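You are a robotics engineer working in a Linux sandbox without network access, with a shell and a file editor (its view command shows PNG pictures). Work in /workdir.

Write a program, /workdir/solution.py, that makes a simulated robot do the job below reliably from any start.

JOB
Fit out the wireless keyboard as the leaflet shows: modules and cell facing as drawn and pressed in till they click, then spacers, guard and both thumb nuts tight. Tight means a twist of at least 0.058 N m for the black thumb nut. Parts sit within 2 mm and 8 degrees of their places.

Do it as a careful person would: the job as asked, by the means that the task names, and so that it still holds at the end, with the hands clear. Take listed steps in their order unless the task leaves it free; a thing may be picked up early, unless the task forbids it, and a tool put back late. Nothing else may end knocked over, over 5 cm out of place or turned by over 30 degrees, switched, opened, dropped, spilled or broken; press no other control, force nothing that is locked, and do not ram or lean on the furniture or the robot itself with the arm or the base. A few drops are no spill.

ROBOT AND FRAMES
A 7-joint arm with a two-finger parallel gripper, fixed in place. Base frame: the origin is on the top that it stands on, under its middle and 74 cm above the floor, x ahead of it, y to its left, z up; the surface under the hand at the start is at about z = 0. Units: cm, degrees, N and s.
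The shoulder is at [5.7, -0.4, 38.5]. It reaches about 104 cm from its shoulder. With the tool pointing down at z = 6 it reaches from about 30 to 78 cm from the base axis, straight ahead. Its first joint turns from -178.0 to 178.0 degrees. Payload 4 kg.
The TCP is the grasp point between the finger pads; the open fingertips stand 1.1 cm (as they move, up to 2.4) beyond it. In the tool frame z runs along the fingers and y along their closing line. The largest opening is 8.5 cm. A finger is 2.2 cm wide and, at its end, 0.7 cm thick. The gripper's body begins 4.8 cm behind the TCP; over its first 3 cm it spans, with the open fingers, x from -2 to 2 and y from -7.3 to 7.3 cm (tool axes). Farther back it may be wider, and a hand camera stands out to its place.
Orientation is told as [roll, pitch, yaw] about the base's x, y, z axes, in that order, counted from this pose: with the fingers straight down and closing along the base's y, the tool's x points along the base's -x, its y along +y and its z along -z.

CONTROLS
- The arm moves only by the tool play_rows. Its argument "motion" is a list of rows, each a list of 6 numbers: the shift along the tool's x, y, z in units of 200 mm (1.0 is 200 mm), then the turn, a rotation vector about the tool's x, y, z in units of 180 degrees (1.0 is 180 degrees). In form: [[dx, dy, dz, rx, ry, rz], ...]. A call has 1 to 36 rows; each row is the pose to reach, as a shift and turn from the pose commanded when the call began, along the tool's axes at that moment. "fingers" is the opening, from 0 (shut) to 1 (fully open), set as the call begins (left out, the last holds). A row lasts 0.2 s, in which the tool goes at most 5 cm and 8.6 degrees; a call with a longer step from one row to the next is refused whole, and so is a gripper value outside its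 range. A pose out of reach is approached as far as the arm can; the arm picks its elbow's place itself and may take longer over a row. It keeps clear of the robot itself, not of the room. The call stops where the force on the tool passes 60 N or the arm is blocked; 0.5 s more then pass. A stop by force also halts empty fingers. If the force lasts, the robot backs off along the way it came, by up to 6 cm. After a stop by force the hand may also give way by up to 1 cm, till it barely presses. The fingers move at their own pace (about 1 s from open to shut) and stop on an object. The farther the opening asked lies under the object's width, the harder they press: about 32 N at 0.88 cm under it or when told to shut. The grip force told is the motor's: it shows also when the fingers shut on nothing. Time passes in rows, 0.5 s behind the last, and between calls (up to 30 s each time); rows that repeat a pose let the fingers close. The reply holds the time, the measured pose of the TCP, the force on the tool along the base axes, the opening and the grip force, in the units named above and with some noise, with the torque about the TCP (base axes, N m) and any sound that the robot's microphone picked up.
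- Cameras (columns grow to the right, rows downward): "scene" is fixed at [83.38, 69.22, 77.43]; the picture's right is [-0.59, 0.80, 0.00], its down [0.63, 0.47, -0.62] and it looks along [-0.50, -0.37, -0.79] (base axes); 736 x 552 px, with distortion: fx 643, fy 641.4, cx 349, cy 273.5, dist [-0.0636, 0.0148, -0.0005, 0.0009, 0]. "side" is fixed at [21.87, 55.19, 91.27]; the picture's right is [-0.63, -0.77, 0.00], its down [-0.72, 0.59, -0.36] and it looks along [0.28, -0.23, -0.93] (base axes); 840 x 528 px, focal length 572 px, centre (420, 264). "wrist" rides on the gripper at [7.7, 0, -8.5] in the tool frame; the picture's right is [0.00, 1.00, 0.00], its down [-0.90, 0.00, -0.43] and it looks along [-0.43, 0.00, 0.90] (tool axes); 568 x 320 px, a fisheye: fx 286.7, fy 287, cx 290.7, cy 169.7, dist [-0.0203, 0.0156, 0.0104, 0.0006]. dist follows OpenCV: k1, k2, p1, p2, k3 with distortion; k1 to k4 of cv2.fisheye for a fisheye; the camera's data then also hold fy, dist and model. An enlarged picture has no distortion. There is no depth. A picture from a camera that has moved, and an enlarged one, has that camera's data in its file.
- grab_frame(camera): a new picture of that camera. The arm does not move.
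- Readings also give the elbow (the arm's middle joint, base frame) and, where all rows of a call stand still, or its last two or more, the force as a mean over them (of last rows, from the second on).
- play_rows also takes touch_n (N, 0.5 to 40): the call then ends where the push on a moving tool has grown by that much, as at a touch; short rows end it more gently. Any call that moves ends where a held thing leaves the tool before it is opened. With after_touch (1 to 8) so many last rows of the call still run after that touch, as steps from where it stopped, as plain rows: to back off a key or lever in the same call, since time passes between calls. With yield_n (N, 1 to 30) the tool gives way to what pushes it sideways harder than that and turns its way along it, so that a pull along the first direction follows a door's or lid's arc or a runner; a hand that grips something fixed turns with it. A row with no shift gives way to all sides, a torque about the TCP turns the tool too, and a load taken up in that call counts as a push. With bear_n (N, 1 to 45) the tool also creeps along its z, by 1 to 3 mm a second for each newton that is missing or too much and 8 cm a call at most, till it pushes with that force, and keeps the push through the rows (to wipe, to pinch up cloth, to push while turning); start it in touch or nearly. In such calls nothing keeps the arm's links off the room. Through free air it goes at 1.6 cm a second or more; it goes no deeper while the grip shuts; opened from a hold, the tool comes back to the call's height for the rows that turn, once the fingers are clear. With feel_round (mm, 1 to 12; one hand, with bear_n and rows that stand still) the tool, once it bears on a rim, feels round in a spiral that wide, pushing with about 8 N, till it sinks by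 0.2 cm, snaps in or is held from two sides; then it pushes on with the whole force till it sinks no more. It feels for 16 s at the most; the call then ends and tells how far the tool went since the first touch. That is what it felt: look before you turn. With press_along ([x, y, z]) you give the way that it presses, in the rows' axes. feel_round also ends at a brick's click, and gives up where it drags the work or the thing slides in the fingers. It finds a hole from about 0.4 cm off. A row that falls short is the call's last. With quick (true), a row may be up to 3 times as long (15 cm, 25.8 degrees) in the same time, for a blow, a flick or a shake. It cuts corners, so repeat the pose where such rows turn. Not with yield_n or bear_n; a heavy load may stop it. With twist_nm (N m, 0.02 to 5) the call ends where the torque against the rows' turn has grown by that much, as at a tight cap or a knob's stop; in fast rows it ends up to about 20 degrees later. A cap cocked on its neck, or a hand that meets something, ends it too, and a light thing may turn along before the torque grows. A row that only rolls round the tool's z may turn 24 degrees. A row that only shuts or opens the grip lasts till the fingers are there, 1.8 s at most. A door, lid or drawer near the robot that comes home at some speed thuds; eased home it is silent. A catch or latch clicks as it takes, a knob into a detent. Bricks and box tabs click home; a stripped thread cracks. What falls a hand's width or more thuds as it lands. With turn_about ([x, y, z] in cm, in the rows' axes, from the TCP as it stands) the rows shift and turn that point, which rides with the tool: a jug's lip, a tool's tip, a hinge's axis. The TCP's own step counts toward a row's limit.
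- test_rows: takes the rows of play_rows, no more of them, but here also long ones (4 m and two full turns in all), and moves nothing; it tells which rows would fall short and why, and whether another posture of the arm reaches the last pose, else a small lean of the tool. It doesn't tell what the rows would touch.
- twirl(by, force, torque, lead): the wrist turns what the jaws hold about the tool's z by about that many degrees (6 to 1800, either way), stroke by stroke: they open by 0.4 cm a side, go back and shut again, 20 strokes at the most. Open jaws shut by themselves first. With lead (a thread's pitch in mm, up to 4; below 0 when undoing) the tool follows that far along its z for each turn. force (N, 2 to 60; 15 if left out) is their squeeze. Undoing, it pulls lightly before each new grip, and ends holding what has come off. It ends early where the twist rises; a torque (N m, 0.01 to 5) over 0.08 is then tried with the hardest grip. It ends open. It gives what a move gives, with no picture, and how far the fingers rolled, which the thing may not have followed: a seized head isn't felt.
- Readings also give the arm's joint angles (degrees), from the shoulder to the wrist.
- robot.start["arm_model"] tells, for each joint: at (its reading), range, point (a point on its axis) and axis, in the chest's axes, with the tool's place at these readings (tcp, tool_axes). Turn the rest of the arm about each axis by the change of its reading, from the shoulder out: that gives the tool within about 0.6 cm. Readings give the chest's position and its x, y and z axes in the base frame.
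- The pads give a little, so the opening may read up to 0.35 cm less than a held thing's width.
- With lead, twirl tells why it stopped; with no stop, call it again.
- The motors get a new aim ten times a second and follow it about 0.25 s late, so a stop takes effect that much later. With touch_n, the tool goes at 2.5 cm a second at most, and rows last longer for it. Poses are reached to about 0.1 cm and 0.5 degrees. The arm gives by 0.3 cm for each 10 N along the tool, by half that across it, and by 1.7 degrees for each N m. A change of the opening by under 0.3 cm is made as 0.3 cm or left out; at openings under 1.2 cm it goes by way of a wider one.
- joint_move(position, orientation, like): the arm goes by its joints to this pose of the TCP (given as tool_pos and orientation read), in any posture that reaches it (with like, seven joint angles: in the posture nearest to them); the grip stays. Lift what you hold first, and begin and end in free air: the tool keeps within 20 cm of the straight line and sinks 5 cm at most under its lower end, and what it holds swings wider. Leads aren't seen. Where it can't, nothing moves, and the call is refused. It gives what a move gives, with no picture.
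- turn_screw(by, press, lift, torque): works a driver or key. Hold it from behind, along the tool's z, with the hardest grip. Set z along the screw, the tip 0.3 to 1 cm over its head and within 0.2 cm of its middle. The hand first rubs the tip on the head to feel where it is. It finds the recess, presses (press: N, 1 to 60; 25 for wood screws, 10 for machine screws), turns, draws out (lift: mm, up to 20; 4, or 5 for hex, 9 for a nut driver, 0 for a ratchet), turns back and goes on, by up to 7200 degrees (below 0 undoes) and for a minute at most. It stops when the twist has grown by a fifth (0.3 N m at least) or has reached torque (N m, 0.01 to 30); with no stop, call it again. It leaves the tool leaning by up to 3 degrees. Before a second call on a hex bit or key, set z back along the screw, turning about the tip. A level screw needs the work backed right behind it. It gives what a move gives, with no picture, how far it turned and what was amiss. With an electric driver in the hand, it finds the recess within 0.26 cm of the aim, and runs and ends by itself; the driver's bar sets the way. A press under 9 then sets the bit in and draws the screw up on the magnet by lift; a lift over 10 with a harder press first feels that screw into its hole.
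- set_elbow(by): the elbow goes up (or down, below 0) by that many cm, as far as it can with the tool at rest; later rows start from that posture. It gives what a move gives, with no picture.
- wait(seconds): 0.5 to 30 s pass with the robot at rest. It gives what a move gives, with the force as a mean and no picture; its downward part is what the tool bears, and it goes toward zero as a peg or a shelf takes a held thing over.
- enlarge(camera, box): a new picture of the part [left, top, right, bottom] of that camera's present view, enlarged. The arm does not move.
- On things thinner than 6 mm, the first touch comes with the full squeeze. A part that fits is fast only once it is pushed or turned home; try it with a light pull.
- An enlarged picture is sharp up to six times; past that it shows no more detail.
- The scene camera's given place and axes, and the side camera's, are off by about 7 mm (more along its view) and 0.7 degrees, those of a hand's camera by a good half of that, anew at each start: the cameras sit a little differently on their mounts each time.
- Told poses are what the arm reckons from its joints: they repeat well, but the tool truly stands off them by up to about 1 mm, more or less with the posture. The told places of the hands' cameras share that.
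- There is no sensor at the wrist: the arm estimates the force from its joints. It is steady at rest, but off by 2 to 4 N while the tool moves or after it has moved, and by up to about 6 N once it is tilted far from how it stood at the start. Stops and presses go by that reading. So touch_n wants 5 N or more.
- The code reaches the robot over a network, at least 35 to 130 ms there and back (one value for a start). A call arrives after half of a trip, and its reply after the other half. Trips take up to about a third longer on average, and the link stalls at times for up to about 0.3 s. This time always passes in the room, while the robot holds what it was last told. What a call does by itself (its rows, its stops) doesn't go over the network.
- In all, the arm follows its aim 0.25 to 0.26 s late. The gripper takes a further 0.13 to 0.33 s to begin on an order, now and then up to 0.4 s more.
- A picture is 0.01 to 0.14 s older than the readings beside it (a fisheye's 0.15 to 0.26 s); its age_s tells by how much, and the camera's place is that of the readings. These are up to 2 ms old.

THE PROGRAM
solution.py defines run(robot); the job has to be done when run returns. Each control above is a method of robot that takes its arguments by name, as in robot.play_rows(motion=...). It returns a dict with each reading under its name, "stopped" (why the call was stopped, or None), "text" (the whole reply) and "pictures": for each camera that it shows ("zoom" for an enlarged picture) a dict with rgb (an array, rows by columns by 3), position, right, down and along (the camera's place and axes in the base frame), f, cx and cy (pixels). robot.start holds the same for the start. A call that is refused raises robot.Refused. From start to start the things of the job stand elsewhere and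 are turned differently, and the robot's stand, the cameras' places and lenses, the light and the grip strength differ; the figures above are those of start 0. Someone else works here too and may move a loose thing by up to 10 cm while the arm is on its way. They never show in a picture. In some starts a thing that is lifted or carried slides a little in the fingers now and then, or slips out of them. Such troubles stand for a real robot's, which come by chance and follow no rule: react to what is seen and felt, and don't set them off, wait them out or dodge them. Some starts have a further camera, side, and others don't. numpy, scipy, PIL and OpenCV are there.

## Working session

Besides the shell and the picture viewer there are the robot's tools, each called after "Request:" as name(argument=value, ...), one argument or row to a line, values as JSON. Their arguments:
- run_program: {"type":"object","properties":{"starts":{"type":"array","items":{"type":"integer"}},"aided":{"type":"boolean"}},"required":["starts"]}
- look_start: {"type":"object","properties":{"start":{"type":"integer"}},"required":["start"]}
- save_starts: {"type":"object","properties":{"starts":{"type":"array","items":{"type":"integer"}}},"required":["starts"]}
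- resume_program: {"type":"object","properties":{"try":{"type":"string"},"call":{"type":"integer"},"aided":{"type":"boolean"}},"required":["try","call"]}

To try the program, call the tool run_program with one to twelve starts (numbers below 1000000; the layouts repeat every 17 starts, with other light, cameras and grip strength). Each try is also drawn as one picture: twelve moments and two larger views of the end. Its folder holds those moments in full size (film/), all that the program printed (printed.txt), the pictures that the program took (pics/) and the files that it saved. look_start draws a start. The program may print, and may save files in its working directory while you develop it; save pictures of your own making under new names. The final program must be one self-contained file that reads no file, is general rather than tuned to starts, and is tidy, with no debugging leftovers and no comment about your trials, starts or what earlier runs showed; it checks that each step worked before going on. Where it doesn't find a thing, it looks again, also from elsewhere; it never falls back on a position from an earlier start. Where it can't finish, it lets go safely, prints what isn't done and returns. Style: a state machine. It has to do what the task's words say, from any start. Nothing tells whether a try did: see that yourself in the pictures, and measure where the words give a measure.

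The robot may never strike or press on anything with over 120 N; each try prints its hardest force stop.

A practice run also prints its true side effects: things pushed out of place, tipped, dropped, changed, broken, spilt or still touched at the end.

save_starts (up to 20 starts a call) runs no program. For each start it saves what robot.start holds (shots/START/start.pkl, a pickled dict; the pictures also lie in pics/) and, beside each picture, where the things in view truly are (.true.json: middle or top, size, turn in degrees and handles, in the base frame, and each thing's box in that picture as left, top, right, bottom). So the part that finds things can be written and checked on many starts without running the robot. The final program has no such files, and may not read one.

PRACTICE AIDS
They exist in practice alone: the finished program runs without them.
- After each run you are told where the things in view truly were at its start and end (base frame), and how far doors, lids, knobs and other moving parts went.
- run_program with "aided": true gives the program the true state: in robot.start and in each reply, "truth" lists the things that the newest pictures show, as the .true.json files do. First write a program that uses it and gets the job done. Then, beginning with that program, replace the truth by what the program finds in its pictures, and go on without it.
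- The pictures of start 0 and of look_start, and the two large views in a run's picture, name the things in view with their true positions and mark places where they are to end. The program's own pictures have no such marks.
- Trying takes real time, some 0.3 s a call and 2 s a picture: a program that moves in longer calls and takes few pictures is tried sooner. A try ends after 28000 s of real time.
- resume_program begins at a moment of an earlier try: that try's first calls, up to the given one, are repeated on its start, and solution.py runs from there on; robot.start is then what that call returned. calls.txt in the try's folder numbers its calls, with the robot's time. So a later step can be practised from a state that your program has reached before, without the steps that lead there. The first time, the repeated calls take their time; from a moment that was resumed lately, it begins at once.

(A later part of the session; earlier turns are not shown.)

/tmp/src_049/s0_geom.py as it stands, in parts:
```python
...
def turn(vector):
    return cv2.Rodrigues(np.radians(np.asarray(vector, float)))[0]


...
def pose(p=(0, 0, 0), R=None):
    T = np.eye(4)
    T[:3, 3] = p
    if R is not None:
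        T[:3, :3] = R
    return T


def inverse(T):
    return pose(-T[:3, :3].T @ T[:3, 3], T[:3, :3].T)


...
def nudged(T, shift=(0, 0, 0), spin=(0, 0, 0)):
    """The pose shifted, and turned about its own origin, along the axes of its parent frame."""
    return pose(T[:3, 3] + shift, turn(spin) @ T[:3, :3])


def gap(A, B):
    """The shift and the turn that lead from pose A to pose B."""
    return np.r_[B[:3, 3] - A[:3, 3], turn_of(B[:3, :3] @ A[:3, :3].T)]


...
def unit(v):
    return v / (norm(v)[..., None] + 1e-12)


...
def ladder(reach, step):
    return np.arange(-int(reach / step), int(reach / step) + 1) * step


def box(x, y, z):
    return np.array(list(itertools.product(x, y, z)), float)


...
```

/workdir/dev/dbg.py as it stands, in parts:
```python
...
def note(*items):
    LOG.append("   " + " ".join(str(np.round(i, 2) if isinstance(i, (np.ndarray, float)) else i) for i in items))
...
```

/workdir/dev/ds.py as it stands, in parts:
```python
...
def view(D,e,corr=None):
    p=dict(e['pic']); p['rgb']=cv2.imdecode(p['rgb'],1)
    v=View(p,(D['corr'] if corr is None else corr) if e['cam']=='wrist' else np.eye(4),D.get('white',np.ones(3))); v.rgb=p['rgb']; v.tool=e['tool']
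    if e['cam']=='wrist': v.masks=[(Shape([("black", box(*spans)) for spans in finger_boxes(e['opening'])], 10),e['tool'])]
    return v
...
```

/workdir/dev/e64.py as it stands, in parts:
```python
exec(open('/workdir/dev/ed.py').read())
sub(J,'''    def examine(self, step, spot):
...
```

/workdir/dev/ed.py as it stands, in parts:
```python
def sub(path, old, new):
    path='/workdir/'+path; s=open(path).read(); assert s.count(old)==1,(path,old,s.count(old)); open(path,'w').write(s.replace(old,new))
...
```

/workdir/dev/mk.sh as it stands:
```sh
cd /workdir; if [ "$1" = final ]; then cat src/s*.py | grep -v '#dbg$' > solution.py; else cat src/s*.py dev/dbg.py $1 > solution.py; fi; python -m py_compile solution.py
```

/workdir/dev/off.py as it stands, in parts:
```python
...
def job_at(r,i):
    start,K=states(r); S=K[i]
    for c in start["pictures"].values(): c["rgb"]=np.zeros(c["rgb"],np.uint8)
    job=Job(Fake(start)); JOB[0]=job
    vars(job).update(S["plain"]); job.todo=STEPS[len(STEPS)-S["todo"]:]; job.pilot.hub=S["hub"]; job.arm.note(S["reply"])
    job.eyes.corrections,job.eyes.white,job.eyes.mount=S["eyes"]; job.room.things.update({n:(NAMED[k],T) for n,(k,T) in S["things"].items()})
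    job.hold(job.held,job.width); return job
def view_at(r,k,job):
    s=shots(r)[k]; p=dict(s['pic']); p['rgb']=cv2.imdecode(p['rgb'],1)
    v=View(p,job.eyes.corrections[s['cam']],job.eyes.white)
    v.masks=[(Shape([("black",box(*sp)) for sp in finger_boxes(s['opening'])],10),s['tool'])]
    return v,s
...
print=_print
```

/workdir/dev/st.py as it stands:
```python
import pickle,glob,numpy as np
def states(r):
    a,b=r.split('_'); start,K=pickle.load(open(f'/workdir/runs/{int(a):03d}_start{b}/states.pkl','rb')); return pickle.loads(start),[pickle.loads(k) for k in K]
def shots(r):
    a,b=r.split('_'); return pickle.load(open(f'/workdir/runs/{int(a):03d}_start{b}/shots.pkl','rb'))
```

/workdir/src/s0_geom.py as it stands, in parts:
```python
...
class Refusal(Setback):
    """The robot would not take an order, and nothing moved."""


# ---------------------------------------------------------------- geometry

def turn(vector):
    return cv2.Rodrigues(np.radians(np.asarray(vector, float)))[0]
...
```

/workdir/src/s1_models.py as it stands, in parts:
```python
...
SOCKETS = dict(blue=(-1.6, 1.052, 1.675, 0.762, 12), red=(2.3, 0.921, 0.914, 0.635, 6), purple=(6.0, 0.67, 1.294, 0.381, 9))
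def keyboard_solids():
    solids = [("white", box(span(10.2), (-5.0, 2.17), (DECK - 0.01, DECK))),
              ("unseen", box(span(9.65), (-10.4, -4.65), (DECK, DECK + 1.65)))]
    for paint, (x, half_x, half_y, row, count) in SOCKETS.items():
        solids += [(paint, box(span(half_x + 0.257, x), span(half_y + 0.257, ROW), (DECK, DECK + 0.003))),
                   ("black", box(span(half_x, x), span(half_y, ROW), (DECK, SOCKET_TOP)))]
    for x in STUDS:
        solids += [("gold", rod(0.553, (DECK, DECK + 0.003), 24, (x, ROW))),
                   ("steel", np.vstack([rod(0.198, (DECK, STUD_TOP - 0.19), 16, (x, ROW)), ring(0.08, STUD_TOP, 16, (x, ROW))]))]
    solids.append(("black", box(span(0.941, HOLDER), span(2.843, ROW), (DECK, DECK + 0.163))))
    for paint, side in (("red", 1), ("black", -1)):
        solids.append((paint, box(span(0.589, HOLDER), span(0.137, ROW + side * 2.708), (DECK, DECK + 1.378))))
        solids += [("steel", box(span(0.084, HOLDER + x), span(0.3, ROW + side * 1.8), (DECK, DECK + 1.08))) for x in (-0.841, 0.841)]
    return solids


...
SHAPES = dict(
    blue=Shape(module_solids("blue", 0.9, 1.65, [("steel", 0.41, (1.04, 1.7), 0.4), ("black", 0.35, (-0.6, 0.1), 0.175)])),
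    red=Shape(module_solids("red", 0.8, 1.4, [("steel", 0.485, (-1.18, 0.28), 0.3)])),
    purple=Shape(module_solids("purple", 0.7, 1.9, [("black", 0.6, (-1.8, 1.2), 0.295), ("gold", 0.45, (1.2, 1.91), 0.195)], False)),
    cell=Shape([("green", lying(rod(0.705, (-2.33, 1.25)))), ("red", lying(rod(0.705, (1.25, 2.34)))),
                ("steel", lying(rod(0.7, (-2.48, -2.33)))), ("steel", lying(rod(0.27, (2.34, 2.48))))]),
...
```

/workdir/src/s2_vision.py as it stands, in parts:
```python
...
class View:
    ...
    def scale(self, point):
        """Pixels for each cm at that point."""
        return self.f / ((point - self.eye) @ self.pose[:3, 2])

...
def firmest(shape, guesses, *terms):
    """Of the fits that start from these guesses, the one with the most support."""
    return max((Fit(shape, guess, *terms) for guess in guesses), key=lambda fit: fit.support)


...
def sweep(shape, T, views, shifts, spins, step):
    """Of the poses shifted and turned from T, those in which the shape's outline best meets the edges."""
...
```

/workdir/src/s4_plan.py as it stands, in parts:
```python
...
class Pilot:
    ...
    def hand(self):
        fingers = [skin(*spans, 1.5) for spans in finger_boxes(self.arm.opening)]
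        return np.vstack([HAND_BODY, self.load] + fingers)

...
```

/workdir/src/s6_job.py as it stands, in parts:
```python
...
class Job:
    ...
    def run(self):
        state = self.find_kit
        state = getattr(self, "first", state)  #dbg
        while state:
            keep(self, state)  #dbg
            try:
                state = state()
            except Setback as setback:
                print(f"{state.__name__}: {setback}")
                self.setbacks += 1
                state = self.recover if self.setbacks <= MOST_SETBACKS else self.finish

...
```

```bash
cd /workdir && grep -n "\.note\b\|def note" src/*.py dev/*.py | head -20; cat dev/dbg.py | head -80
```

```text
src/s3_arm.py:114:        self.note(robot.start)
src/s3_arm.py:116:    def note(self, reply):
src/s3_arm.py:124:            self.note(getattr(self.robot, control)(**arguments))
dev/base.py:42:        s.r=robot; s.note(robot.start)
dev/base.py:45:    def note(s,r):
dev/base.py:57:        return s.note(s.r.play_rows(motion=[[float(x) for x in q] for q in rows],**kw))
dev/base.py:65:        return s.note(s.r.joint_move(position=[float(x) for x in p],orientation=to_rpy(R),like=[float(x) for x in q]))
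dev/common.py:17:    if state: arm.note(state['start'])
dev/common.py:18:    s.eyes=eyes=Eyes(Wrap(),arm,pilot,room); arm.note(robot.start)
dev/dbg.py:5:def note(*items):
dev/dbg.py:43:        vars(job).update(S["plain"]); job.todo = STEPS[len(STEPS) - S["todo"]:]; job.pilot.hub = S["hub"]; job.arm.note(S["reply"]); job.arm.clicks = S["clicks"]; job.arm.still = False
dev/e1.py:22:    a.note(robot.wait(seconds=0.5)); a.show()
dev/e1.py:24:        a.rel([0,0,-0.05]); a.note(robot.wait(seconds=0.5)); a.show()
dev/off.py:17:    vars(job).update(S["plain"]); job.todo=STEPS[len(STEPS)-S["todo"]:]; job.pilot.hub=S["hub"]; job.arm.note(S["reply"])

import pickle, time
np.set_printoptions(precision=2, suppress=True, linewidth=200)
LOG = []
def note(*items):
    LOG.append("   " + " ".join(str(np.round(i, 2) if isinstance(i, (np.ndarray, float)) else i) for i in items))
KEPT, CALLS = [], [0]
NAMED = dict(SHAPES, OBSTACLE=OBSTACLE, LEAFLET=LEAFLET, ZONE=LEAFLET_ZONE, STAND=STAND, SURROUNDINGS=SURROUNDINGS, BOARD=BOARD, FIXTURES=FIXTURES, KEYBOARD=KEYBOARD)
PLAIN = lambda job: {k: v for k, v in vars(job).items() if k not in ("arm", "room", "pilot", "eyes", "planner", "finder", "lookouts", "todo", "first")}
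def keep(job, state):
    TRACE.append(f"== [{len(KEPT)}] {state.__name__}")
    note(f"== [{len(KEPT)}] call {CALLS[0]} {state.__name__} {job.todo[0].name if job.todo else ''} t={job.arm.reply['t']:.0f}")
    KEPT.append(pickle.dumps(dict(call=CALLS[0], state=state.__name__, todo=len(job.todo), plain=PLAIN(job), hub=job.pilot.hub, clicks=job.arm.clicks, reply={k: v for k, v in job.arm.reply.items() if k != "pictures"},
        eyes=(job.eyes.corrections, job.eyes.white, job.eyes.mount), things={n: ([k for k, v in NAMED.items() if v is s][0], T) for n, (s, T) in job.room.things.items()})))
_print = print
def print(*a):
    _print(*a) if not str(a[0]).startswith(" ") else None; LOG.append("!! " + " ".join(map(str, a)))
SHOTS, TRACE = [], []
class Counting:
    def __init__(self, robot, start):
        self.robot, self.start, self.Refused = robot, start, robot.Refused
    def __getattr__(self, name):
        def call(**kw):
            r = getattr(self.robot, name)(**kw)
            CALLS[0] += 1
            if "tool_pos" in r and name != "enlarge":
                last = np.array(kw["motion"][-1]) * [20, 20, 20, 180, 180, 180] if "motion" in kw else ""
                TRACE.append(f"{CALLS[0]} t={r['t']:.1f} {name} {len(kw.get('motion', ''))} {last} { {k: (round(v, 2) if isinstance(v, float) else v) for k, v in kw.items() if k not in ('motion', 'like', 'position', 'orientation')} } -> {r['tool_pos']} {r['orientation']} F{r['force']} M{r['ft_torque']} o={r['opening']} {r['stopped'] or ''} {[l for l in r['text'].split(chr(10)) if 'heard' in l] or ''}")
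            if name == "enlarge":
                p = dict(r["pictures"]["zoom"]); p["rgb"] = cv2.imencode(".jpg", p["rgb"], [1, 98])[1]
                SHOTS.append(dict(call=CALLS[0], pic=p, tool=JOB[0].arm.pose, opening=JOB[0].arm.opening, truth=r.get("truth"), cam=kw["camera"])); note(f"(pic {len(SHOTS) - 1})")
            return r
        return call
JOB = [None]
RESUME = None
def run(robot):
    start = robot.start
    if RESUME:
        start = pickle.loads(RESUME[0]); S = pickle.loads(RESUME[1])
        for c in start["pictures"].values(): c["rgb"] = np.zeros(c["rgb"], np.uint8)
    JOB[0] = job = Job(Counting(robot, start))
    if RESUME:
        vars(job).update(S["plain"]); job.todo = STEPS[len(STEPS) - S["todo"]:]; job.pilot.hub = S["hub"]; job.arm.note(S["reply"]); job.arm.clicks = S["clicks"]; job.arm.still = False
        job.eyes.corrections, job.eyes.white, job.eyes.mount = S["eyes"]; job.room.things.update({n: (NAMED[k], T) for n, (k, T) in S["things"].items()})
        job.furnish(job.kit) if "surroundings" not in job.room.things else 0; job.room.things["keyboard"] = KEYBOARD, S["things"]["keyboard"][1]
        job.hold(job.held, job.width); job.first = getattr(job, S["state"]); CALLS[0] = S["call"]
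        if len(RESUME) > 2: job.todo = job.todo[:RESUME[2]]
    try:
        job.run()
    finally:
        slim = dict(start, pictures={k: dict(v, rgb=v["rgb"].shape) for k, v in start["pictures"].items()})
        pickle.dump((pickle.dumps(slim), KEPT), open("states.pkl", "wb")); pickle.dump(SHOTS, open("shots.pkl", "wb"))
        open("trace.txt", "w").write("\n".join(TRACE) + "\n")
        open("log.txt", "w").write("\n".join(LOG).replace("\n   (pic", " (pic") + "\n")
```

```bash
cd /workdir && cat dev/off.py && cat dev/ed.py && sed -n 1,200p runs/057_start182/trace.txt | head -0; grep -n "^30[0-9] \|^31[0-9] " runs/057_start182/trace.txt | cut -c1-260
```

```text
"""offline: rebuild a Job from a saved state (no robot)"""
import sys,pickle,os
os.environ['OMP_NUM_THREADS']='1'; os.environ['OPENBLAS_NUM_THREADS']='1'
sys.path.insert(0,'/workdir/dev')
import glob
src=''.join(open(f).read() for f in sorted(glob.glob('/workdir/src/s*.py')))+open('/workdir/dev/dbg.py').read()
exec(compile(src,'sol','exec'))
from st import states,shots
class Fake:
    class Refused(Exception): pass
    def __init__(s,start): s.start=start
    def test_rows(s,**k): return dict(text='')
def job_at(r,i):
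    start,K=states(r); S=K[i]
    for c in start["pictures"].values(): c["rgb"]=np.zeros(c["rgb"],np.uint8)
    job=Job(Fake(start)); JOB[0]=job
    vars(job).update(S["plain"]); job.todo=STEPS[len(STEPS)-S["todo"]:]; job.pilot.hub=S["hub"]; job.arm.note(S["reply"])
    job.eyes.corrections,job.eyes.white,job.eyes.mount=S["eyes"]; job.room.things.update({n:(NAMED[k],T) for n,(k,T) in S["things"].items()})
    job.hold(job.held,job.width); return job
def view_at(r,k,job):
    s=shots(r)[k]; p=dict(s['pic']); p['rgb']=cv2.imdecode(p['rgb'],1)
    v=View(p,job.eyes.corrections[s['cam']],job.eyes.white)
    v.masks=[(Shape([("black",box(*sp)) for sp in finger_boxes(s['opening'])],10),s['tool'])]
    return v,s
def drawn(v,shape,T,col=(0,255,0),im=None):
    im=np.clip(v.image[:,:,::-1],0,255).astype(np.uint8).copy() if im is None else im
    for p in outline(shape,T,v)[1]: cv2.circle(im,tuple(int(x) for x in p),2,col,-1)
    return im
def flush():
    _print('\n'.join(LOG)); LOG.clear()
print=_print
def sub(path, old, new):
    path='/workdir/'+path; s=open(path).read(); assert s.count(old)==1,(path,old,s.count(old)); open(path,'w').write(s.replace(old,new))
def cut(path, a, b, new):
    path='/workdir/'+path; s=open(path).read(); assert s.count(a)==1,(a,s.count(a)); i=s.index(a); j=s.index(b,i) if b else len(s); open(path,'w').write(s[:i]+new+s[j:])
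G,M,V,A,P,E,J=['src/'+n for n in ('s0_geom.py','s1_models.py','s2_vision.py','s3_arm.py','s4_plan.py','s5_eyes.py','s6_job.py')]
271:300 t=483.7 wait 0  {'seconds': 0.5} -> [58.18, 25.05, 7.52] [-0.1, -0.1, -14.7] F[0.6, -0.9, 0.3] M[0.24, 0.0, -0.16] o=2.28  
272:302 t=484.8 play_rows 2 [ 0.08  0.06  0.   -0.03  0.2  -0.24] {} -> [58.15, 25.18, 7.54] [-0.3, 0.4, -14.1] F[0.8, -1.7, -0.3] M[0.34, -0.02, -0.16] o=2.28  
273:303 t=485.8 play_rows 2 [ 0.02 -0.06  0.02 -0.23 -0.3   0.36] {} -> [58.13, 25.11, 7.5] [0.4, 0.2, -14.7] F[1.1, -1.9, -0.7] M[0.28, 0.12, -0.15] o=2.28  
274:304 t=489.4 play_rows 15 [-0.01 -0.02  3.35  0.    0.    0.  ] {'touch_n': 6.5} -> [58.11, 25.15, 4.12] [0.4, 0.2, -14.7] F[-0.5, -1.2, 0.8] M[0.12, -0.05, -0.14] o=2.28  
275:305 t=490.4 play_rows 2 [-0.02 -0.02  0.1   0.47 -0.1  -0.24] {} -> [58.13, 25.06, 4.06] [-0.1, 0.0, -14.6] F[-0.4, -1.1, 0.9] M[0.16, -0.06, -0.15] o=2.28  
276:306 t=491.4 play_rows 2 [ 0.03  0.07  0.04 -0.03  0.1  -0.14] {} -> [58.08, 25.15, 4.04] [-0.1, 0.0, -14.1] F[0.1, -1.2, 1.0] M[0.21, -0.02, -0.12] o=2.28  
277:307 t=493.0 play_rows 3 [0. 0. 0. 0. 0. 0.] {'fingers': 0.0} -> [58.07, 25.15, 4.02] [-0.1, 0.0, -14.2] F[0.1, -1.1, 1.0] M[0.2, -0.02, -0.14] o=1.16  
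278:308 t=494.7 play_rows 6 [ 0.   -0.01 -3.5   0.    0.    0.  ] {} -> [58.08, 25.15, 7.53] [-0.1, 0.0, -14.1] F[0.3, -1.3, -0.6] M[0.14, 0.07, -0.13] o=1.04  
279:309 t=495.8 wait 0  {'seconds': 0.5} -> [58.07, 25.15, 7.5] [-0.1, 0.0, -14.1] F[0.2, -1.3, -0.6] M[0.14, 0.05, -0.13] o=1.04  
281:311 t=498.4 wait 0  {'seconds': 1} -> [58.07, 25.15, 7.5] [-0.1, 0.0, -14.1] F[0.1, -1.3, -0.5] M[0.14, 0.04, -0.13] o=1.04  
283:313 t=500.7 play_rows 4 [ -0.82  -0.36  -0.07  -0.11  -0.11 -14.1 ] {} -> [58.82, 24.58, 7.61] [0.0, 0.0, -0.2] F[-1.5, -0.6, -0.2] M[0.19, -0.23, -0.16] o=1.04  
284:314 t=501.8 wait 0  {'seconds': 0.5} -> [58.82, 24.58, 7.63] [0.0, -0.1, -0.2] F[-1.4, -0.7, -0.4] M[0.19, -0.22, -0.17] o=1.04  
285:316 t=506.8 play_rows 20 [0.01 0.   3.71 0.   0.   0.  ] {'touch_n': 6.5} -> [58.83, 24.61, 4.9] [0.0, -0.1, -0.2] F[0.2, -2.4, 1.1] M[0.49, -0.05, -0.03] o=1.04 stopped in row 17: the force on the tool changed by as much as was asked; the commanded pose n
286:317 t=508.4 play_rows 3 [0. 0. 0. 0. 0. 0.] {'fingers': 0.22} -> [58.83, 24.61, 4.9] [0.0, -0.1, -0.2] F[0.3, -2.4, 0.6] M[0.49, -0.05, -0.03] o=1.88  
287:318 t=509.4 wait 0  {'seconds': 0.5} -> [58.83, 24.61, 4.9] [0.0, -0.1, -0.2] F[0.3, -2.4, 0.7] M[0.49, -0.06, -0.04] o=1.88  
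288:319 t=511.2 play_rows 6 [-0.01  0.   -3.5   0.    0.    0.  ] {} -> [58.85, 24.64, 8.42] [0.0, -0.1, -0.2] F[-0.1, -2.2, -1.8] M[0.34, -0.11, -0.16] o=1.88  
```

```bash
cd /workdir && cat > dev/t_follow.py <<'EOF'
exec(open('/workdir/dev/off.py').read())
import time
def follow2(kind, view, T, hand, reach=1.5):
    shape, axes, step = SHAPES[kind], hand[:3, :3], 2.5 / view.scale(T[:3, 3])
    sight, closing, swing = unit(T[:3, 3] - view.eye), axes[:, 1], np.clip(115 * step / shape.radius, 1.5, 3.5)
    doubt = (0.3, 0.03, 0.03, 0.1, 1.5, 0.2) if kind == "guard" else (0.15, 0.1, 0.06, 1, 2, 2)
    def best(starts, shifts, swings):
        guesses = [guess for start in starts for guess in sweep(shape, start, [view], shifts, np.outer(swings, closing), step)]
        return firmest(shape, guesses, [view], (5, 4, 3, 2), doubt, axes)
    spun = [T @ pose(R=turn(Z * spin)) for spin in (range(0, 60, 10) if kind == "spacer" else (0,))]
    stayed = best(spun, box(ladder(0.14, step), ladder(0.1, step), [0]) @ axes.T, ladder(swing, swing))
    slides = box(ladder(0.8, step), ladder(0.1, step), ladder(0.6, 0.15)) @ np.array([np.cross(closing, sight), closing, sight])
    slid = best([stayed.pose] if stayed.support > 0.5 else spun[::2], slides, ladder(12 * swing, swing))
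    return stayed, slid
for r,i,k in (('057_start182',41,66),('057_start183',17,47)):
    job=job_at(r,i); v,s=view_at(r,k,job); T=s['tool']@job.held
    for start in (T, nudged(T,-Z*0.6)):
        t=time.time(); a,b=follow2(job.step.kind,v,start,s['tool'])
        print(r,round(time.time()-t,2),[(round(f.support,2),gap(job.held,inverse(s['tool'])@f.pose).round(2)) for f in (a,b)])
    if job.step.kind=='red':
        for sp in (-8,-5,5,8):
            a,b=follow2('red',v,nudged(T,spin=s['tool'][:3,0]*sp),s['tool']); print(sp,[(round(f.support,2),gap(job.held,inverse(s['tool'])@f.pose).round(2)) for f in (a,b)])
            a,b=follow2('red',v,nudged(T,spin=s['tool'][:3,2]*sp),s['tool']); print(' z',sp,[(round(f.support,2),gap(job.held,inverse(s['tool'])@f.pose).round(2)) for f in (a,b)])
EOF
python dev/t_follow.py
```

```text
Traceback (most recent call last):
  File "/workdir/dev/t_follow.py", line 16, in <module>
    job=job_at(r,i); v,s=view_at(r,k,job); T=s['tool']@job.held
  File "<string>", line 14, in job_at
  File "/workdir/dev/st.py", line 3, in states
    a,b=r.split('_'); start,K=pickle.load(open(f'/workdir/runs/{int(a):03d}_start{b}/states.pkl','rb')); return pickle.loads(start),[pickle.loads(k) for k in K]
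                                          ~~~~^^^^^^^^^^^^^^^^^^^^^^^^^^^^^^^^^^^^^^^^^^^^^^^^^^^^^^^^
FileNotFoundError: [Errno 2] No such file or directory: '/workdir/runs/057_startstart182/states.pkl'
```

```bash
cd /workdir && sed -i "s/057_start182/57_182/; s/057_start183/57_183/" dev/t_follow.py && python dev/t_follow.py
```

```text
57_182 1.85 [(np.float32(0.25), array([ 0.03,  0.1 , -0.  ,  0.12,  2.3 ,  0.39])), (np.float32(0.37), array([ 0.04,  0.02,  0.79,  0.36, -0.02, 19.2 ]))]
57_182 1.59 [(np.float32(0.41), array([ 0.16,  0.04,  0.61,  0.08, -0.86, 10.67])), (np.float32(0.37), array([-0.28,  0.01,  1.11, -0.45, -3.73, 19.49]))]
57_183 0.74 [(np.float32(0.31), array([-0.12,  0.03, -0.01,  0.35, -0.6 , -0.99])), (np.float32(0.29), array([-0.13,  0.03, -0.09,  0.04,  3.48, -0.13]))]
57_183 0.61 [(np.float32(0.12), array([-0.09, -0.07,  0.6 , -0.09,  1.12, -0.53])), (np.float32(0.29), array([-0.16,  0.04, -0.06,  0.27,  2.04,  0.15]))]
-8 [(np.float32(0.24), array([-0.11,  0.06,  0.  , -7.77,  2.17,  0.22])), (np.float32(0.25), array([-0.02,  0.06, -0.41, -7.54, -6.78, -1.05]))]
 z -8 [(np.float32(0.58), array([-0.12,  0.06, -0.01,  0.57, -0.5 , -6.52])), (np.float32(0.5), array([ 0.04,  0.06, -0.22,  1.1 ,  0.87, -6.08]))]
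-5 [(np.float32(0.27), array([-0.12,  0.05,  0.  , -4.57, -0.18,  0.31])), (np.float32(0.3), array([-0.09,  0.05, -0.24, -4.91, -1.49, -0.03]))]
 z -5 [(np.float32(0.58), array([-0.12,  0.05, -0.01,  0.98, -0.26, -6.15])), (np.float32(0.43), array([-0.13,  0.  , -0.02,  1.21, -1.13, -6.19]))]
5 [(np.float32(0.67), array([-0.12,  0.02, -0.02,  5.58, -1.14, -3.1 ])), (np.float32(0.68), array([-0.1 ,  0.02, -0.04,  5.64, -0.97, -3.23]))]
 z 5 [(np.float32(0.29), array([-0.12,  0.03,  0.  , -0.16,  2.78,  3.96])), (np.float32(0.25), array([-0.25, -0.01,  0.01, -0.03, -3.68,  5.14]))]
8 [(np.float32(0.77), array([-0.09, -0.02, -0.06,  9.15, -0.99, -0.62])), (np.float32(0.85), array([-0.08, -0.03, -0.08, 10.  , -0.99,  0.05]))]
 z 8 [(np.float32(0.26), array([-0.05,  0.03, -0.  ,  0.32,  0.33,  8.12])), (np.float32(0.22), array([-0.34,  0.02,  0.11, -0.24, -9.01,  8.07]))]
```

```bash
cd /workdir && python - <<'EOF'
exec(open('/workdir/dev/ed.py').read())
sub(M,"for paint, (x, half_x, half_y, row, count) in SOCKETS.items():","for paint, (x, half_x, half_y, *_) in SOCKETS.items():")
sub(A,"        self.note(robot.start)\n\n    def note(self, reply):\n        self.reply = reply\n","        self.read(robot.start)\n\n    def read(self, reply):\n        self.reply = reply  #dbg\n")
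sub(A,"self.note(getattr(self.robot, control)(**arguments))","self.read(getattr(self.robot, control)(**arguments))")
sub('dev/dbg.py',"job.arm.note(","job.arm.read(")
sub('dev/off.py',"job.arm.note(","job.arm.read(")
sub(G,'''    """The robot would not take an order, and nothing moved."""
''','''    """The robot would not take an order, and nothing moved."""


# A reckoning that comes to nothing, as on a picture that shows too little, counts as a setback too.
SETBACKS = (Setback, ValueError, IndexError, cv2.error)
''')
sub(J,"""            except Setback as setback:
                print(f"{state.__name__}: {setback}")
""","""            except SETBACKS as setback:
                if not isinstance(setback, Setback): print("FAULT", __import__("traceback").format_exc())  #dbg
                print(f"{state.__name__}: {setback}")
""")
EOF
sed -n '/def finish/,$p' src/s6_job.py; python dev/lint.py
```

```text
    def finish(self):
        try:
            if self.ready and self.todo:
                self.back_off()
            if self.held is not None:
                self.lay_down()
            if self.pilot.hub is not None:
                self.pilot.travel(self.pilot.kinematics.forward(self.pilot.hub)[0], self.pilot.hub)
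        except Setback as setback:
            print(f"finish: {setback}")
            if self.held is not None:
                self.arm.feel(-self.arm.pose[2, 3], 0.4)
                self.let_go()
        print("Not done: " + ", ".join(step.name for step in self.todo) if self.todo else "The keyboard is fitted out.")


def run(robot):
    Job(robot).run()
undefined set()
longest 151 lines 1938
```

```bash
cd /workdir && python - <<'EOF'
exec(open('/workdir/dev/ed.py').read())
sub(J,"""        except Setback as setback:
            print(f"finish: {setback}")""","""        except SETBACKS as setback:
            print(f"finish: {setback}")""")
EOF
sh dev/mk.sh
```

```text
(no output)
```

Request:
run_program(
  starts=[186,187,188,189,190,191,192,193,194,195,196,197],
)

```text
start 186: the program ran to its end; ended at 1062 s after 422 calls; force stops 0; side effects: none; picture: runs/058_start186/film.png
truly, at the start (base frame, cm): clear guard plate middle [42.2, 21.4, 1.9], turned 45.0 degrees; brass spacer middle [53.8, 31.3, 2.0], turned 65.0 degrees; brass spacer middle [62.5, 27.9, 2.0], turned 46.0 degrees; blue controller module middle [36.8, -2.0, 1.6], turned 94.0 degrees; red radio module middle [41.8, -4.7, 1.6], turned -50.0 degrees; purple display module middle [33.7, -7.8, 1.6], turned 166.0 degrees; green cell middle [45.9, -0.8, 1.7], turned -124.0 degrees; black thumb nut middle [67.7, 24.8, 1.7], turned -55.0 degrees; black thumb nut middle [54.4, 37.5, 1.7], turned -10.0 degrees; wireless keyboard middle [51.2, 12.5, 3.0], turned 45.0 degrees; green kit board middle [48.2, 15.4, 1.0], turned 45.0 degrees; leaflet middle [26.3, 29.9, 13.3], turned 45.0 degrees
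truly, at the end (base frame, cm): clear guard plate middle [48.6, 15.1, 4.3], turned 45.0 degrees; brass spacer middle [42.1, 8.4, 3.2], turned 105.0 degrees; brass spacer middle [55.3, 21.7, 3.2], turned 45.0 degrees; blue controller module middle [47.5, 13.9, 3.0], turned 45.0 degrees; red radio module middle [50.3, 16.7, 2.9], turned 45.0 degrees; purple display module middle [52.9, 19.3, 2.9], turned 45.0 degrees; green cell middle [44.6, 11.0, 3.1], turned 45.0 degrees; black thumb nut middle [42.0, 8.4, 5.1], turned -99.0 degrees; black thumb nut middle [55.3, 21.7, 5.1], turned -55.0 degrees; wireless keyboard middle [51.2, 12.5, 3.0], turned 45.0 degrees; green kit board middle [48.2, 15.4, 1.0], turned 45.0 degrees; leaflet middle [26.3, 29.9, 13.3], turned 45.0 degrees
The keyboard is fitted out.

start 187: the program ran to its end; ended at 1243 s after 514 calls; force stops 0; side effects: none; picture: runs/058_start187/film.png
truly, at the start (base frame, cm): clear guard plate middle [45.0, 24.7, 1.9], turned 180.0 degrees; brass spacer middle [31.9, 31.4, 2.0], turned -162.0 degrees; brass spacer middle [31.8, 38.6, 2.0], turned -14.0 degrees; blue controller module middle [65.9, 43.3, 1.6], turned 28.0 degrees; red radio module middle [61.1, 24.4, 1.6], turned -95.0 degrees; purple display module middle [66.6, 18.6, 0.6], turned 94.0 degrees; green cell middle [58.6, 32.2, 1.7], turned -168.0 degrees; black thumb nut middle [21.4, 44.3, 1.7], turned -78.0 degrees; black thumb nut middle [32.2, 35.1, 1.7], turned 78.0 degrees; wireless keyboard middle [45.0, 37.4, 3.0], turned 180.0 degrees; green kit board middle [45.0, 33.2, 1.0], turned 180.0 degrees
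truly, at the end (base frame, cm): clear guard plate middle [45.0, 33.8, 4.3], turned 180.0 degrees; brass spacer middle [54.4, 33.8, 3.2], turned 179.0 degrees; brass spacer middle [35.6, 33.8, 3.2], turned -13.0 degrees; blue controller module middle [46.6, 33.8, 3.0], turned 180.0 degrees; red radio module middle [42.7, 33.8, 2.9], turned -180.0 degrees; purple display module middle [39.0, 33.8, 2.9], turned 180.0 degrees; green cell middle [50.8, 33.8, 3.1], turned -180.0 degrees; black thumb nut middle [35.6, 33.8, 5.1], turned -122.0 degrees; black thumb nut middle [54.4, 33.8, 5.1], turned 42.0 degrees; wireless keyboard middle [45.0, 37.4, 3.0], turned 180.0 degrees; green kit board middle [45.0, 33.2, 1.0], turned 180.0 degrees; leaflet middle [45.2, 6.6, 13.3], turned -176.0 degrees
pick: the red module is not where it was
The keyboard is fitted out.

start 188: the program ran to its end; ended at 1193 s after 491 calls; force stops 0; side effects: none; picture: runs/058_start188/film.png
truly, at the start (base frame, cm): clear guard plate middle [45.0, 24.7, 1.9], turned 180.0 degrees; brass spacer middle [27.9, 22.9, 2.0], turned 25.0 degrees; brass spacer middle [20.6, 41.6, 2.0], turned 60.0 degrees; blue controller module middle [65.1, 42.6, 1.6], turned -6.0 degrees; red radio module middle [59.3, 23.9, 1.6], turned 10.0 degrees; purple display module middle [70.6, 41.0, 1.6], turned 88.0 degrees; green cell middle [59.4, 36.9, 1.7], turned 11.0 degrees; black thumb nut middle [29.1, 43.0, 1.7], turned 169.0 degrees; black thumb nut middle [21.6, 32.4, 1.7], turned 159.0 degrees; wireless keyboard middle [45.0, 37.4, 3.0], turned 180.0 degrees
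truly, at the end (base frame, cm): clear guard plate middle [45.1, 33.8, 4.3], turned 180.0 degrees; brass spacer middle [35.6, 33.8, 3.2], turned 0.0 degrees; brass spacer middle [54.4, 33.9, 3.2], turned 60.0 degrees; blue controller module middle [46.6, 33.8, 3.0], turned -180.0 degrees; red radio module middle [42.7, 33.8, 2.9], turned 180.0 degrees; purple display module middle [39.0, 33.8, 2.9], turned -180.0 degrees; green cell middle [50.8, 33.8, 3.1], turned -180.0 degrees; black thumb nut middle [35.6, 33.8, 5.1], turned 128.0 degrees; black thumb nut middle [54.4, 33.8, 5.1], turned 120.0 degrees; wireless keyboard middle [45.0, 37.4, 3.0], turned -180.0 degrees; green kit board middle [45.0, 33.2, 1.0], turned 180.0 degrees; leaflet middle [53.6, 6.2, 13.3], turned -171.0 degrees
pick: the blue module is not where it was
The keyboard is fitted out.

start 189: the program ran to its end; ended at 1277 s after 541 calls; force stops 0; side effects: none; picture: runs/058_start189/film.png
truly, at the start (base frame, cm): clear guard plate middle [49.3, 14.4, 1.9], turned 45.0 degrees; brass spacer middle [56.1, 28.6, 0.5], turned 21.0 degrees; brass spacer middle [80.4, 17.6, 2.0], turned 76.0 degrees; blue controller module middle [38.3, -6.3, 1.6], turned 161.0 degrees; red radio module middle [52.7, -13.8, 0.6], turned 138.0 degrees; purple display module middle [44.6, -6.9, 1.6], turned 55.0 degrees; green cell middle [45.8, -0.8, 1.7], turned -146.0 degrees; black thumb nut middle [67.2, 31.1, 1.7], turned -34.0 degrees; black thumb nut middle [69.8, 25.0, 1.7], turned -58.0 degrees; leaflet middle [37.0, 27.3, 13.3], turned 43.0 degrees; green kit board middle [55.3, 8.4, 1.0], turned 45.0 degrees; wireless keyboard middle [58.3, 5.4, 3.0], turned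 45.0 degrees
truly, at the end (base frame, cm): clear guard plate middle [55.7, 7.9, 4.3], turned 45.0 degrees; brass spacer middle [49.1, 1.3, 3.2], turned 90.0 degrees; brass spacer middle [62.4, 14.6, 3.2], turned 105.0 degrees; blue controller module middle [54.6, 6.8, 3.0], turned 45.0 degrees; red radio module middle [57.4, 9.6, 2.9], turned 45.0 degrees; purple display module middle [60.0, 12.2, 2.9], turned 45.0 degrees; green cell middle [51.6, 3.8, 3.1], turned 45.0 degrees; black thumb nut middle [49.1, 1.3, 5.1], turned -66.0 degrees; black thumb nut middle [62.4, 14.6, 5.1], turned -94.0 degrees; wireless keyboard middle [58.3, 5.4, 3.0], turned 45.0 degrees; green kit board middle [55.3, 8.4, 1.0], turned 45.0 degrees; leaflet middle [37.0, 27.3, 13.3], turned 43.0 degrees
pick: stopped in row 6: the held thing left the tool; the commanded pose is now the measured one
The keyboard is fitted out.

start 190: the program ran to its end; ended at 1113 s after 457 calls; force stops 0; side effects: none; picture: runs/058_start190/film.png
truly, at the start (base frame, cm): clear guard plate middle [45.0, 24.7, 1.9], turned 180.0 degrees; brass spacer middle [30.2, 43.6, 2.0], turned -84.0 degrees; brass spacer middle [32.7, 30.2, 2.0], turned 75.0 degrees; blue controller module middle [66.5, 43.7, 1.6], turned 13.0 degrees; red radio module middle [66.5, 26.6, 1.6], turned 127.0 degrees; purple display module middle [67.1, 34.2, 1.6], turned -102.0 degrees; green cell middle [60.1, 42.8, 1.7], turned -130.0 degrees; black thumb nut middle [24.4, 33.9, 1.7], turned -14.0 degrees; black thumb nut middle [20.9, 33.6, 1.7], turned 41.0 degrees; leaflet middle [51.7, 7.6, 13.3], turned -176.0 degrees; green kit board middle [45.0, 33.2, 1.0], turned 180.0 degrees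; wireless keyboard middle [45.0, 37.4, 3.0], turned 180.0 degrees
truly, at the end (base frame, cm): clear guard plate middle [44.9, 33.8, 4.3], turned 180.0 degrees; brass spacer middle [35.6, 33.9, 3.2], turned -60.0 degrees; brass spacer middle [54.4, 33.7, 3.2], turned 60.0 degrees; blue controller module middle [46.6, 33.8, 3.0], turned 180.0 degrees; red radio module middle [42.7, 33.8, 2.9], turned 179.0 degrees; purple display module middle [39.0, 33.8, 2.9], turned 180.0 degrees; green cell middle [50.8, 33.8, 3.1], turned -180.0 degrees; black thumb nut middle [35.6, 33.8, 5.1], turned -46.0 degrees; black thumb nut middle [54.4, 33.8, 5.1], turned -6.0 degrees; wireless keyboard middle [45.0, 37.4, 3.0], turned 180.0 degrees; green kit board middle [45.0, 33.2, 1.0], turned 180.0 degrees; leaflet middle [51.7, 7.6, 13.3], turned -176.0 degrees
The keyboard is fitted out.

start 191: the program ran to its end; ended at 1141 s after 490 calls; force stops 0; side effects: none; picture: runs/058_start191/film.png
truly, at the start (base frame, cm): clear guard plate middle [49.3, 14.4, 1.9], turned 45.0 degrees; brass spacer middle [74.2, 18.0, 2.0], turned 69.0 degrees; brass spacer middle [67.3, 16.0, 2.0], turned -175.0 degrees; blue controller module middle [32.9, 1.1, 1.6], turned -7.0 degrees; red radio module middle [45.7, -13.9, 1.6], turned 49.0 degrees; purple display module middle [40.4, -19.8, 0.6], turned -98.0 degrees; green cell middle [46.6, -5.4, 1.7], turned -64.0 degrees; black thumb nut middle [75.5, 23.1, 1.7], turned -21.0 degrees; black thumb nut middle [71.1, 25.0, 1.7], turned 65.0 degrees; wireless keyboard middle [58.3, 5.4, 3.0], turned 45.0 degrees; green kit board middle [55.3, 8.4, 1.0], turned 45.0 degrees; leaflet middle [45.5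, 33.9, 13.3], turned 39.0 degrees
truly, at the end (base frame, cm): clear guard plate middle [55.8, 8.0, 4.3], turned 45.0 degrees; brass spacer middle [49.1, 1.3, 3.2], turned 45.0 degrees; brass spacer middle [62.3, 14.6, 3.2], turned 179.0 degrees; blue controller module middle [54.6, 6.9, 3.0], turned 45.0 degrees; red radio module middle [57.4, 9.6, 2.9], turned 45.0 degrees; purple display module middle [60.0, 12.2, 2.9], turned 45.0 degrees; green cell middle [51.6, 3.9, 3.1], turned 45.0 degrees; black thumb nut middle [62.4, 14.6, 5.1], turned 103.0 degrees; black thumb nut middle [49.1, 1.3, 5.1], turned 23.0 degrees; wireless keyboard middle [58.3, 5.4, 3.0], turned 45.0 degrees; green kit board middle [55.3, 8.4, 1.0], turned 45.0 degrees; leaflet middle [45.5, 33.9, 13.3], turned 39.0 degrees
lay_down: stopped in row 24: the held thing left the tool; the commanded pose is now the measured one
The keyboard is fitted out.

start 192: the program ran to its end; ended at 1184 s after 519 calls; force stops 0; side effects: none; picture: runs/058_start192/film.png
truly, at the start (base frame, cm): clear guard plate middle [49.3, 14.4, 1.9], turned 45.0 degrees; brass spacer middle [61.7, 32.0, 1.1], turned 171.0 degrees; brass spacer middle [73.5, 13.0, 2.0], turned 27.0 degrees; blue controller module middle [41.3, -2.4, 1.6], turned -127.0 degrees; red radio module middle [39.1, 2.8, 1.6], turned -81.0 degrees; purple display module middle [30.8, 1.6, 1.0], turned -92.0 degrees; green cell middle [45.8, -6.9, 1.7], turned 45.0 degrees; black thumb nut middle [68.2, 22.6, 1.7], turned 153.0 degrees; black thumb nut middle [68.9, 12.7, 1.7], turned -41.0 degrees; leaflet middle [43.5, 32.6, 13.3], turned 42.0 degrees; green kit board middle [55.3, 8.4, 1.0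], turned 45.0 degrees; wireless keyboard middle [58.3, 5.4, 3.0], turned 45.0 degrees
truly, at the end (base frame, cm): clear guard plate middle [55.8, 8.0, 4.3], turned 45.0 degrees; brass spacer middle [49.1, 1.3, 3.2], turned -135.0 degrees; brass spacer middle [62.4, 14.6, 3.2], turned 45.0 degrees; blue controller module middle [54.6, 6.9, 3.0], turned 45.0 degrees; red radio module middle [57.4, 9.6, 2.9], turned 45.0 degrees; purple display module middle [60.0, 12.2, 2.9], turned 45.0 degrees; green cell middle [51.6, 3.9, 3.1], turned 45.0 degrees; black thumb nut middle [49.1, 1.4, 5.1], turned 118.0 degrees; black thumb nut middle [62.4, 14.6, 5.1], turned -73.0 degrees; wireless keyboard middle [58.3, 5.4, 3.0], turned 45.0 degrees; green kit board middle [55.3, 8.4, 1.0], turned 45.0 degrees; leaflet middle [43.5, 32.6, 13.3], turned 42.0 degrees
press_home: the fingers met something on the way down
The keyboard is fitted out.

start 193: the program ran to its end; ended at 1068 s after 422 calls; force stops 0; side effects: none; picture: runs/058_start193/film.png
truly, at the start (base frame, cm): clear guard plate middle [29.7, 40.0, 1.9], turned 90.0 degrees; brass spacer middle [37.4, 58.0, 2.0], turned -144.0 degrees; brass spacer middle [26.0, 64.3, 1.0], turned -140.0 degrees; blue controller module middle [47.6, 18.2, 1.6], turned 38.0 degrees; red radio module middle [34.7, 25.1, 1.6], turned 151.0 degrees; purple display module middle [26.9, 22.1, 1.6], turned 53.0 degrees; green cell middle [42.2, 22.5, 1.7], turned 90.0 degrees; black thumb nut middle [34.2, 53.1, 1.7], turned -143.0 degrees; black thumb nut middle [30.2, 59.7, 1.7], turned 63.0 degrees; green plug middle [41.5, -18.5, 0.5], turned 90.0 degrees; green cable middle [51.2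, -23.5, 0.3]; wireless keyboard middle [42.4, 40.0, 3.0], turned 90.0 degrees
truly, at the end (base frame, cm): clear guard plate middle [38.8, 40.1, 4.3], turned 90.0 degrees; brass spacer middle [38.8, 30.6, 3.2], turned -151.0 degrees; brass spacer middle [38.8, 49.5, 3.2], turned -150.0 degrees; blue controller module middle [38.8, 38.4, 3.0], turned 90.0 degrees; red radio module middle [38.8, 42.3, 2.9], turned 90.0 degrees; purple display module middle [38.8, 46.0, 2.9], turned 90.0 degrees; green cell middle [38.8, 34.2, 3.1], turned 90.0 degrees; black thumb nut middle [38.8, 49.4, 5.1], turned -180.0 degrees; black thumb nut middle [38.8, 30.6, 5.1], turned 23.0 degrees; wireless keyboard middle [42.4, 40.0, 3.0], turned 90.0 degrees; green kit board middle [38.2, 40.0, 1.0], turned 90.0 degrees; leaflet middle [11.5, 42.4, 13.3], turned 86.0 degrees
The keyboard is fitted out.

start 194: the program ran to its end; ended at 1346 s after 550 calls; force stops 0; side effects: none; picture: runs/058_start194/film.png
truly, at the start (base frame, cm): clear guard plate middle [24.7, 45.0, 1.9], turned 90.0 degrees; brass spacer middle [43.0, 61.8, 2.0], turned -100.0 degrees; brass spacer middle [45.6, 70.0, 1.0], turned -52.0 degrees; blue controller module middle [19.2, 29.9, 0.5], turned 170.0 degrees; red radio module middle [43.2, 25.3, 1.6], turned 80.0 degrees; purple display module middle [26.9, 31.1, 1.6], turned -166.0 degrees; green cell middle [42.0, 29.8, 1.7], turned -86.0 degrees; black thumb nut middle [20.2, 67.9, 0.8], turned -90.0 degrees; black thumb nut middle [23.2, 62.1, 1.7], turned -14.0 degrees; leaflet middle [7.3, 48.2, 13.3], turned 92.0 degrees; green kit board middle [33.2, 45.0, 1.0], turned 90.0 degrees; wireless keyboard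 middle [37.4, 45.0, 3.0], turned 90.0 degrees
truly, at the end (base frame, cm): clear guard plate middle [33.8, 45.0, 4.3], turned 90.0 degrees; brass spacer middle [33.8, 54.4, 3.2], turned -90.0 degrees; brass spacer middle [33.8, 35.6, 3.2], turned -31.0 degrees; blue controller module middle [33.8, 43.4, 3.0], turned 90.0 degrees; red radio module middle [33.8, 47.3, 2.9], turned 90.0 degrees; purple display module middle [33.8, 51.0, 2.9], turned 90.0 degrees; green cell middle [33.8, 39.2, 3.1], turned 90.0 degrees; black thumb nut middle [33.8, 35.6, 5.1], turned 104.0 degrees; black thumb nut middle [33.8, 54.4, 5.1], turned -46.0 degrees; wireless keyboard middle [37.4, 45.0, 3.0], turned 90.0 degrees; green kit board middle [33.2, 45.0, 1.0], turned 90.0 degrees; leaflet middle [7.3, 48.2, 13.3], turned 92.0 degrees
The keyboard is fitted out.

start 195: the program ran to its end; ended at 1158 s after 465 calls; force stops 0; side effects: none; picture: runs/058_start195/film.png
truly, at the start (base frame, cm): clear guard plate middle [49.3, 14.4, 1.9], turned 45.0 degrees; brass spacer middle [75.7, 14.8, 2.0], turned -135.0 degrees; brass spacer middle [64.1, 27.8, 2.0], turned -148.0 degrees; blue controller module middle [45.6, -11.6, 1.6], turned 62.0 degrees; red radio module middle [37.3, 6.1, 1.6], turned 57.0 degrees; purple display module middle [32.7, -11.1, 0.6], turned -136.0 degrees; green cell middle [44.8, -1.8, 1.7], turned -56.0 degrees; black thumb nut middle [78.7, 17.5, 1.7], turned -159.0 degrees; black thumb nut middle [69.2, 20.0, 1.7], turned -40.0 degrees; leaflet middle [36.5, 27.6, 13.3], turned 43.0 degrees; green kit board middle [55.3, 8.4, 1.0], turned 45.0 degrees; wireless keyboard middle [58.3, 5.4, 3.0], turned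 45.0 degrees
truly, at the end (base frame, cm): clear guard plate middle [55.8, 7.9, 4.3], turned 45.0 degrees; brass spacer middle [49.1, 1.3, 3.2], turned -135.0 degrees; brass spacer middle [62.3, 14.5, 3.2], turned -165.0 degrees; blue controller module middle [54.5, 6.8, 3.0], turned 45.0 degrees; red radio module middle [57.3, 9.6, 2.9], turned 45.0 degrees; purple display module middle [60.0, 12.2, 2.9], turned 45.0 degrees; green cell middle [51.6, 3.9, 3.1], turned 45.0 degrees; black thumb nut middle [62.4, 14.6, 5.1], turned 178.0 degrees; black thumb nut middle [49.0, 1.3, 5.1], turned -78.0 degrees; wireless keyboard middle [58.2, 5.4, 3.0], turned 45.0 degrees; green kit board middle [55.3, 8.4, 1.0], turned 45.0 degrees; leaflet middle [36.5, 27.6, 13.3], turned 43.0 degrees
The keyboard is fitted out.

start 196: the program ran to its end; ended at 1259 s after 544 calls; force stops 0; side effects: none; picture: runs/058_start196/film.png
truly, at the start (base frame, cm): clear guard plate middle [45.0, 24.7, 1.9], turned 180.0 degrees; brass spacer middle [21.2, 28.2, 2.0], turned 138.0 degrees; brass spacer middle [32.4, 34.0, 2.0], turned -135.0 degrees; blue controller module middle [63.7, 22.0, 1.6], turned 62.0 degrees; red radio module middle [68.7, 30.3, 1.7], turned -44.0 degrees; purple display module middle [68.6, 47.4, 0.6], turned 89.0 degrees; green cell middle [60.8, 36.3, 1.7], turned 123.0 degrees; black thumb nut middle [24.0, 22.5, 1.7], turned 122.0 degrees; black thumb nut middle [29.0, 38.0, 1.7], turned 105.0 degrees; wireless keyboard middle [45.0, 37.4, 3.0], turned 180.0 degrees; green kit board middle [45.0, 33.2, 1.0], turned 180.0 degrees; leaflet middle [52.8, 6.6, 13.3], turned -180.0 degrees
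truly, at the end (base frame, cm): clear guard plate middle [45.1, 33.8, 4.3], turned -180.0 degrees; brass spacer middle [35.6, 33.8, 3.2], turned 120.0 degrees; brass spacer middle [54.5, 33.8, 3.2], turned -120.0 degrees; blue controller module middle [46.6, 33.8, 3.0], turned -180.0 degrees; red radio module middle [42.7, 33.8, 2.9], turned -180.0 degrees; purple display module middle [39.0, 33.8, 2.9], turned -180.0 degrees; green cell middle [50.8, 33.8, 3.1], turned -180.0 degrees; black thumb nut middle [54.4, 33.8, 5.1], turned 116.0 degrees; black thumb nut middle [35.6, 33.8, 5.1], turned 74.0 degrees; wireless keyboard middle [45.0, 37.4, 3.0], turned -180.0 degrees; green kit board middle [45.0, 33.2, 1.0], turned -180.0 degrees; leaflet middle [52.8, 6.6, 13.3], turned -180.0 degrees
pick: the blue module is not where it was
lay_down: stopped in row 7: the held thing left the tool; the commanded pose is now the measured one
line_up: the left thumb nut has slid in the fingers
The keyboard is fitted out.

start 197: the program ran to its end; ended at 1311 s after 549 calls; force stops 0; side effects: none; picture: runs/058_start197/film.png
truly, at the start (base frame, cm): clear guard plate middle [49.3, 14.4, 1.9], turned 45.0 degrees; brass spacer middle [58.1, 24.1, 2.0], turned 107.0 degrees; brass spacer middle [65.0, 26.8, 2.0], turned 55.0 degrees; blue controller module middle [48.7, -19.0, 0.5], turned -85.0 degrees; red radio module middle [42.6, -8.2, 1.6], turned -145.0 degrees; purple display module middle [29.0, 2.4, 0.6], turned -34.0 degrees; green cell middle [51.1, -7.8, 1.7], turned 162.0 degrees; black thumb nut middle [62.0, 20.4, 1.7], turned -168.0 degrees; black thumb nut middle [71.9, 22.6, 1.7], turned 27.0 degrees
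truly, at the end (base frame, cm): clear guard plate middle [55.7, 8.0, 4.3], turned 45.0 degrees; brass spacer middle [62.4, 14.6, 3.2], turned 105.0 degrees; brass spacer middle [49.0, 1.3, 3.2], turned 46.0 degrees; blue controller module middle [54.5, 6.8, 3.0], turned 45.0 degrees; red radio module middle [57.3, 9.6, 2.9], turned 45.0 degrees; purple display module middle [59.9, 12.2, 2.9], turned 45.0 degrees; green cell middle [51.6, 3.9, 3.1], turned 45.0 degrees; black thumb nut middle [62.3, 14.6, 5.1], turned 160.0 degrees; black thumb nut middle [49.0, 1.3, 5.1], turned -12.0 degrees; wireless keyboard middle [58.2, 5.4, 3.0], turned 45.0 degrees; green kit board middle [55.3, 8.4, 1.0], turned 45.0 degrees; leaflet middle [34.8, 25.2, 13.3], turned 48.0 degrees
pick: the blue module is not where it was
lay_down: stopped in row 13: the held thing left the tool; the commanded pose is now the measured one
The keyboard is fitted out.
```

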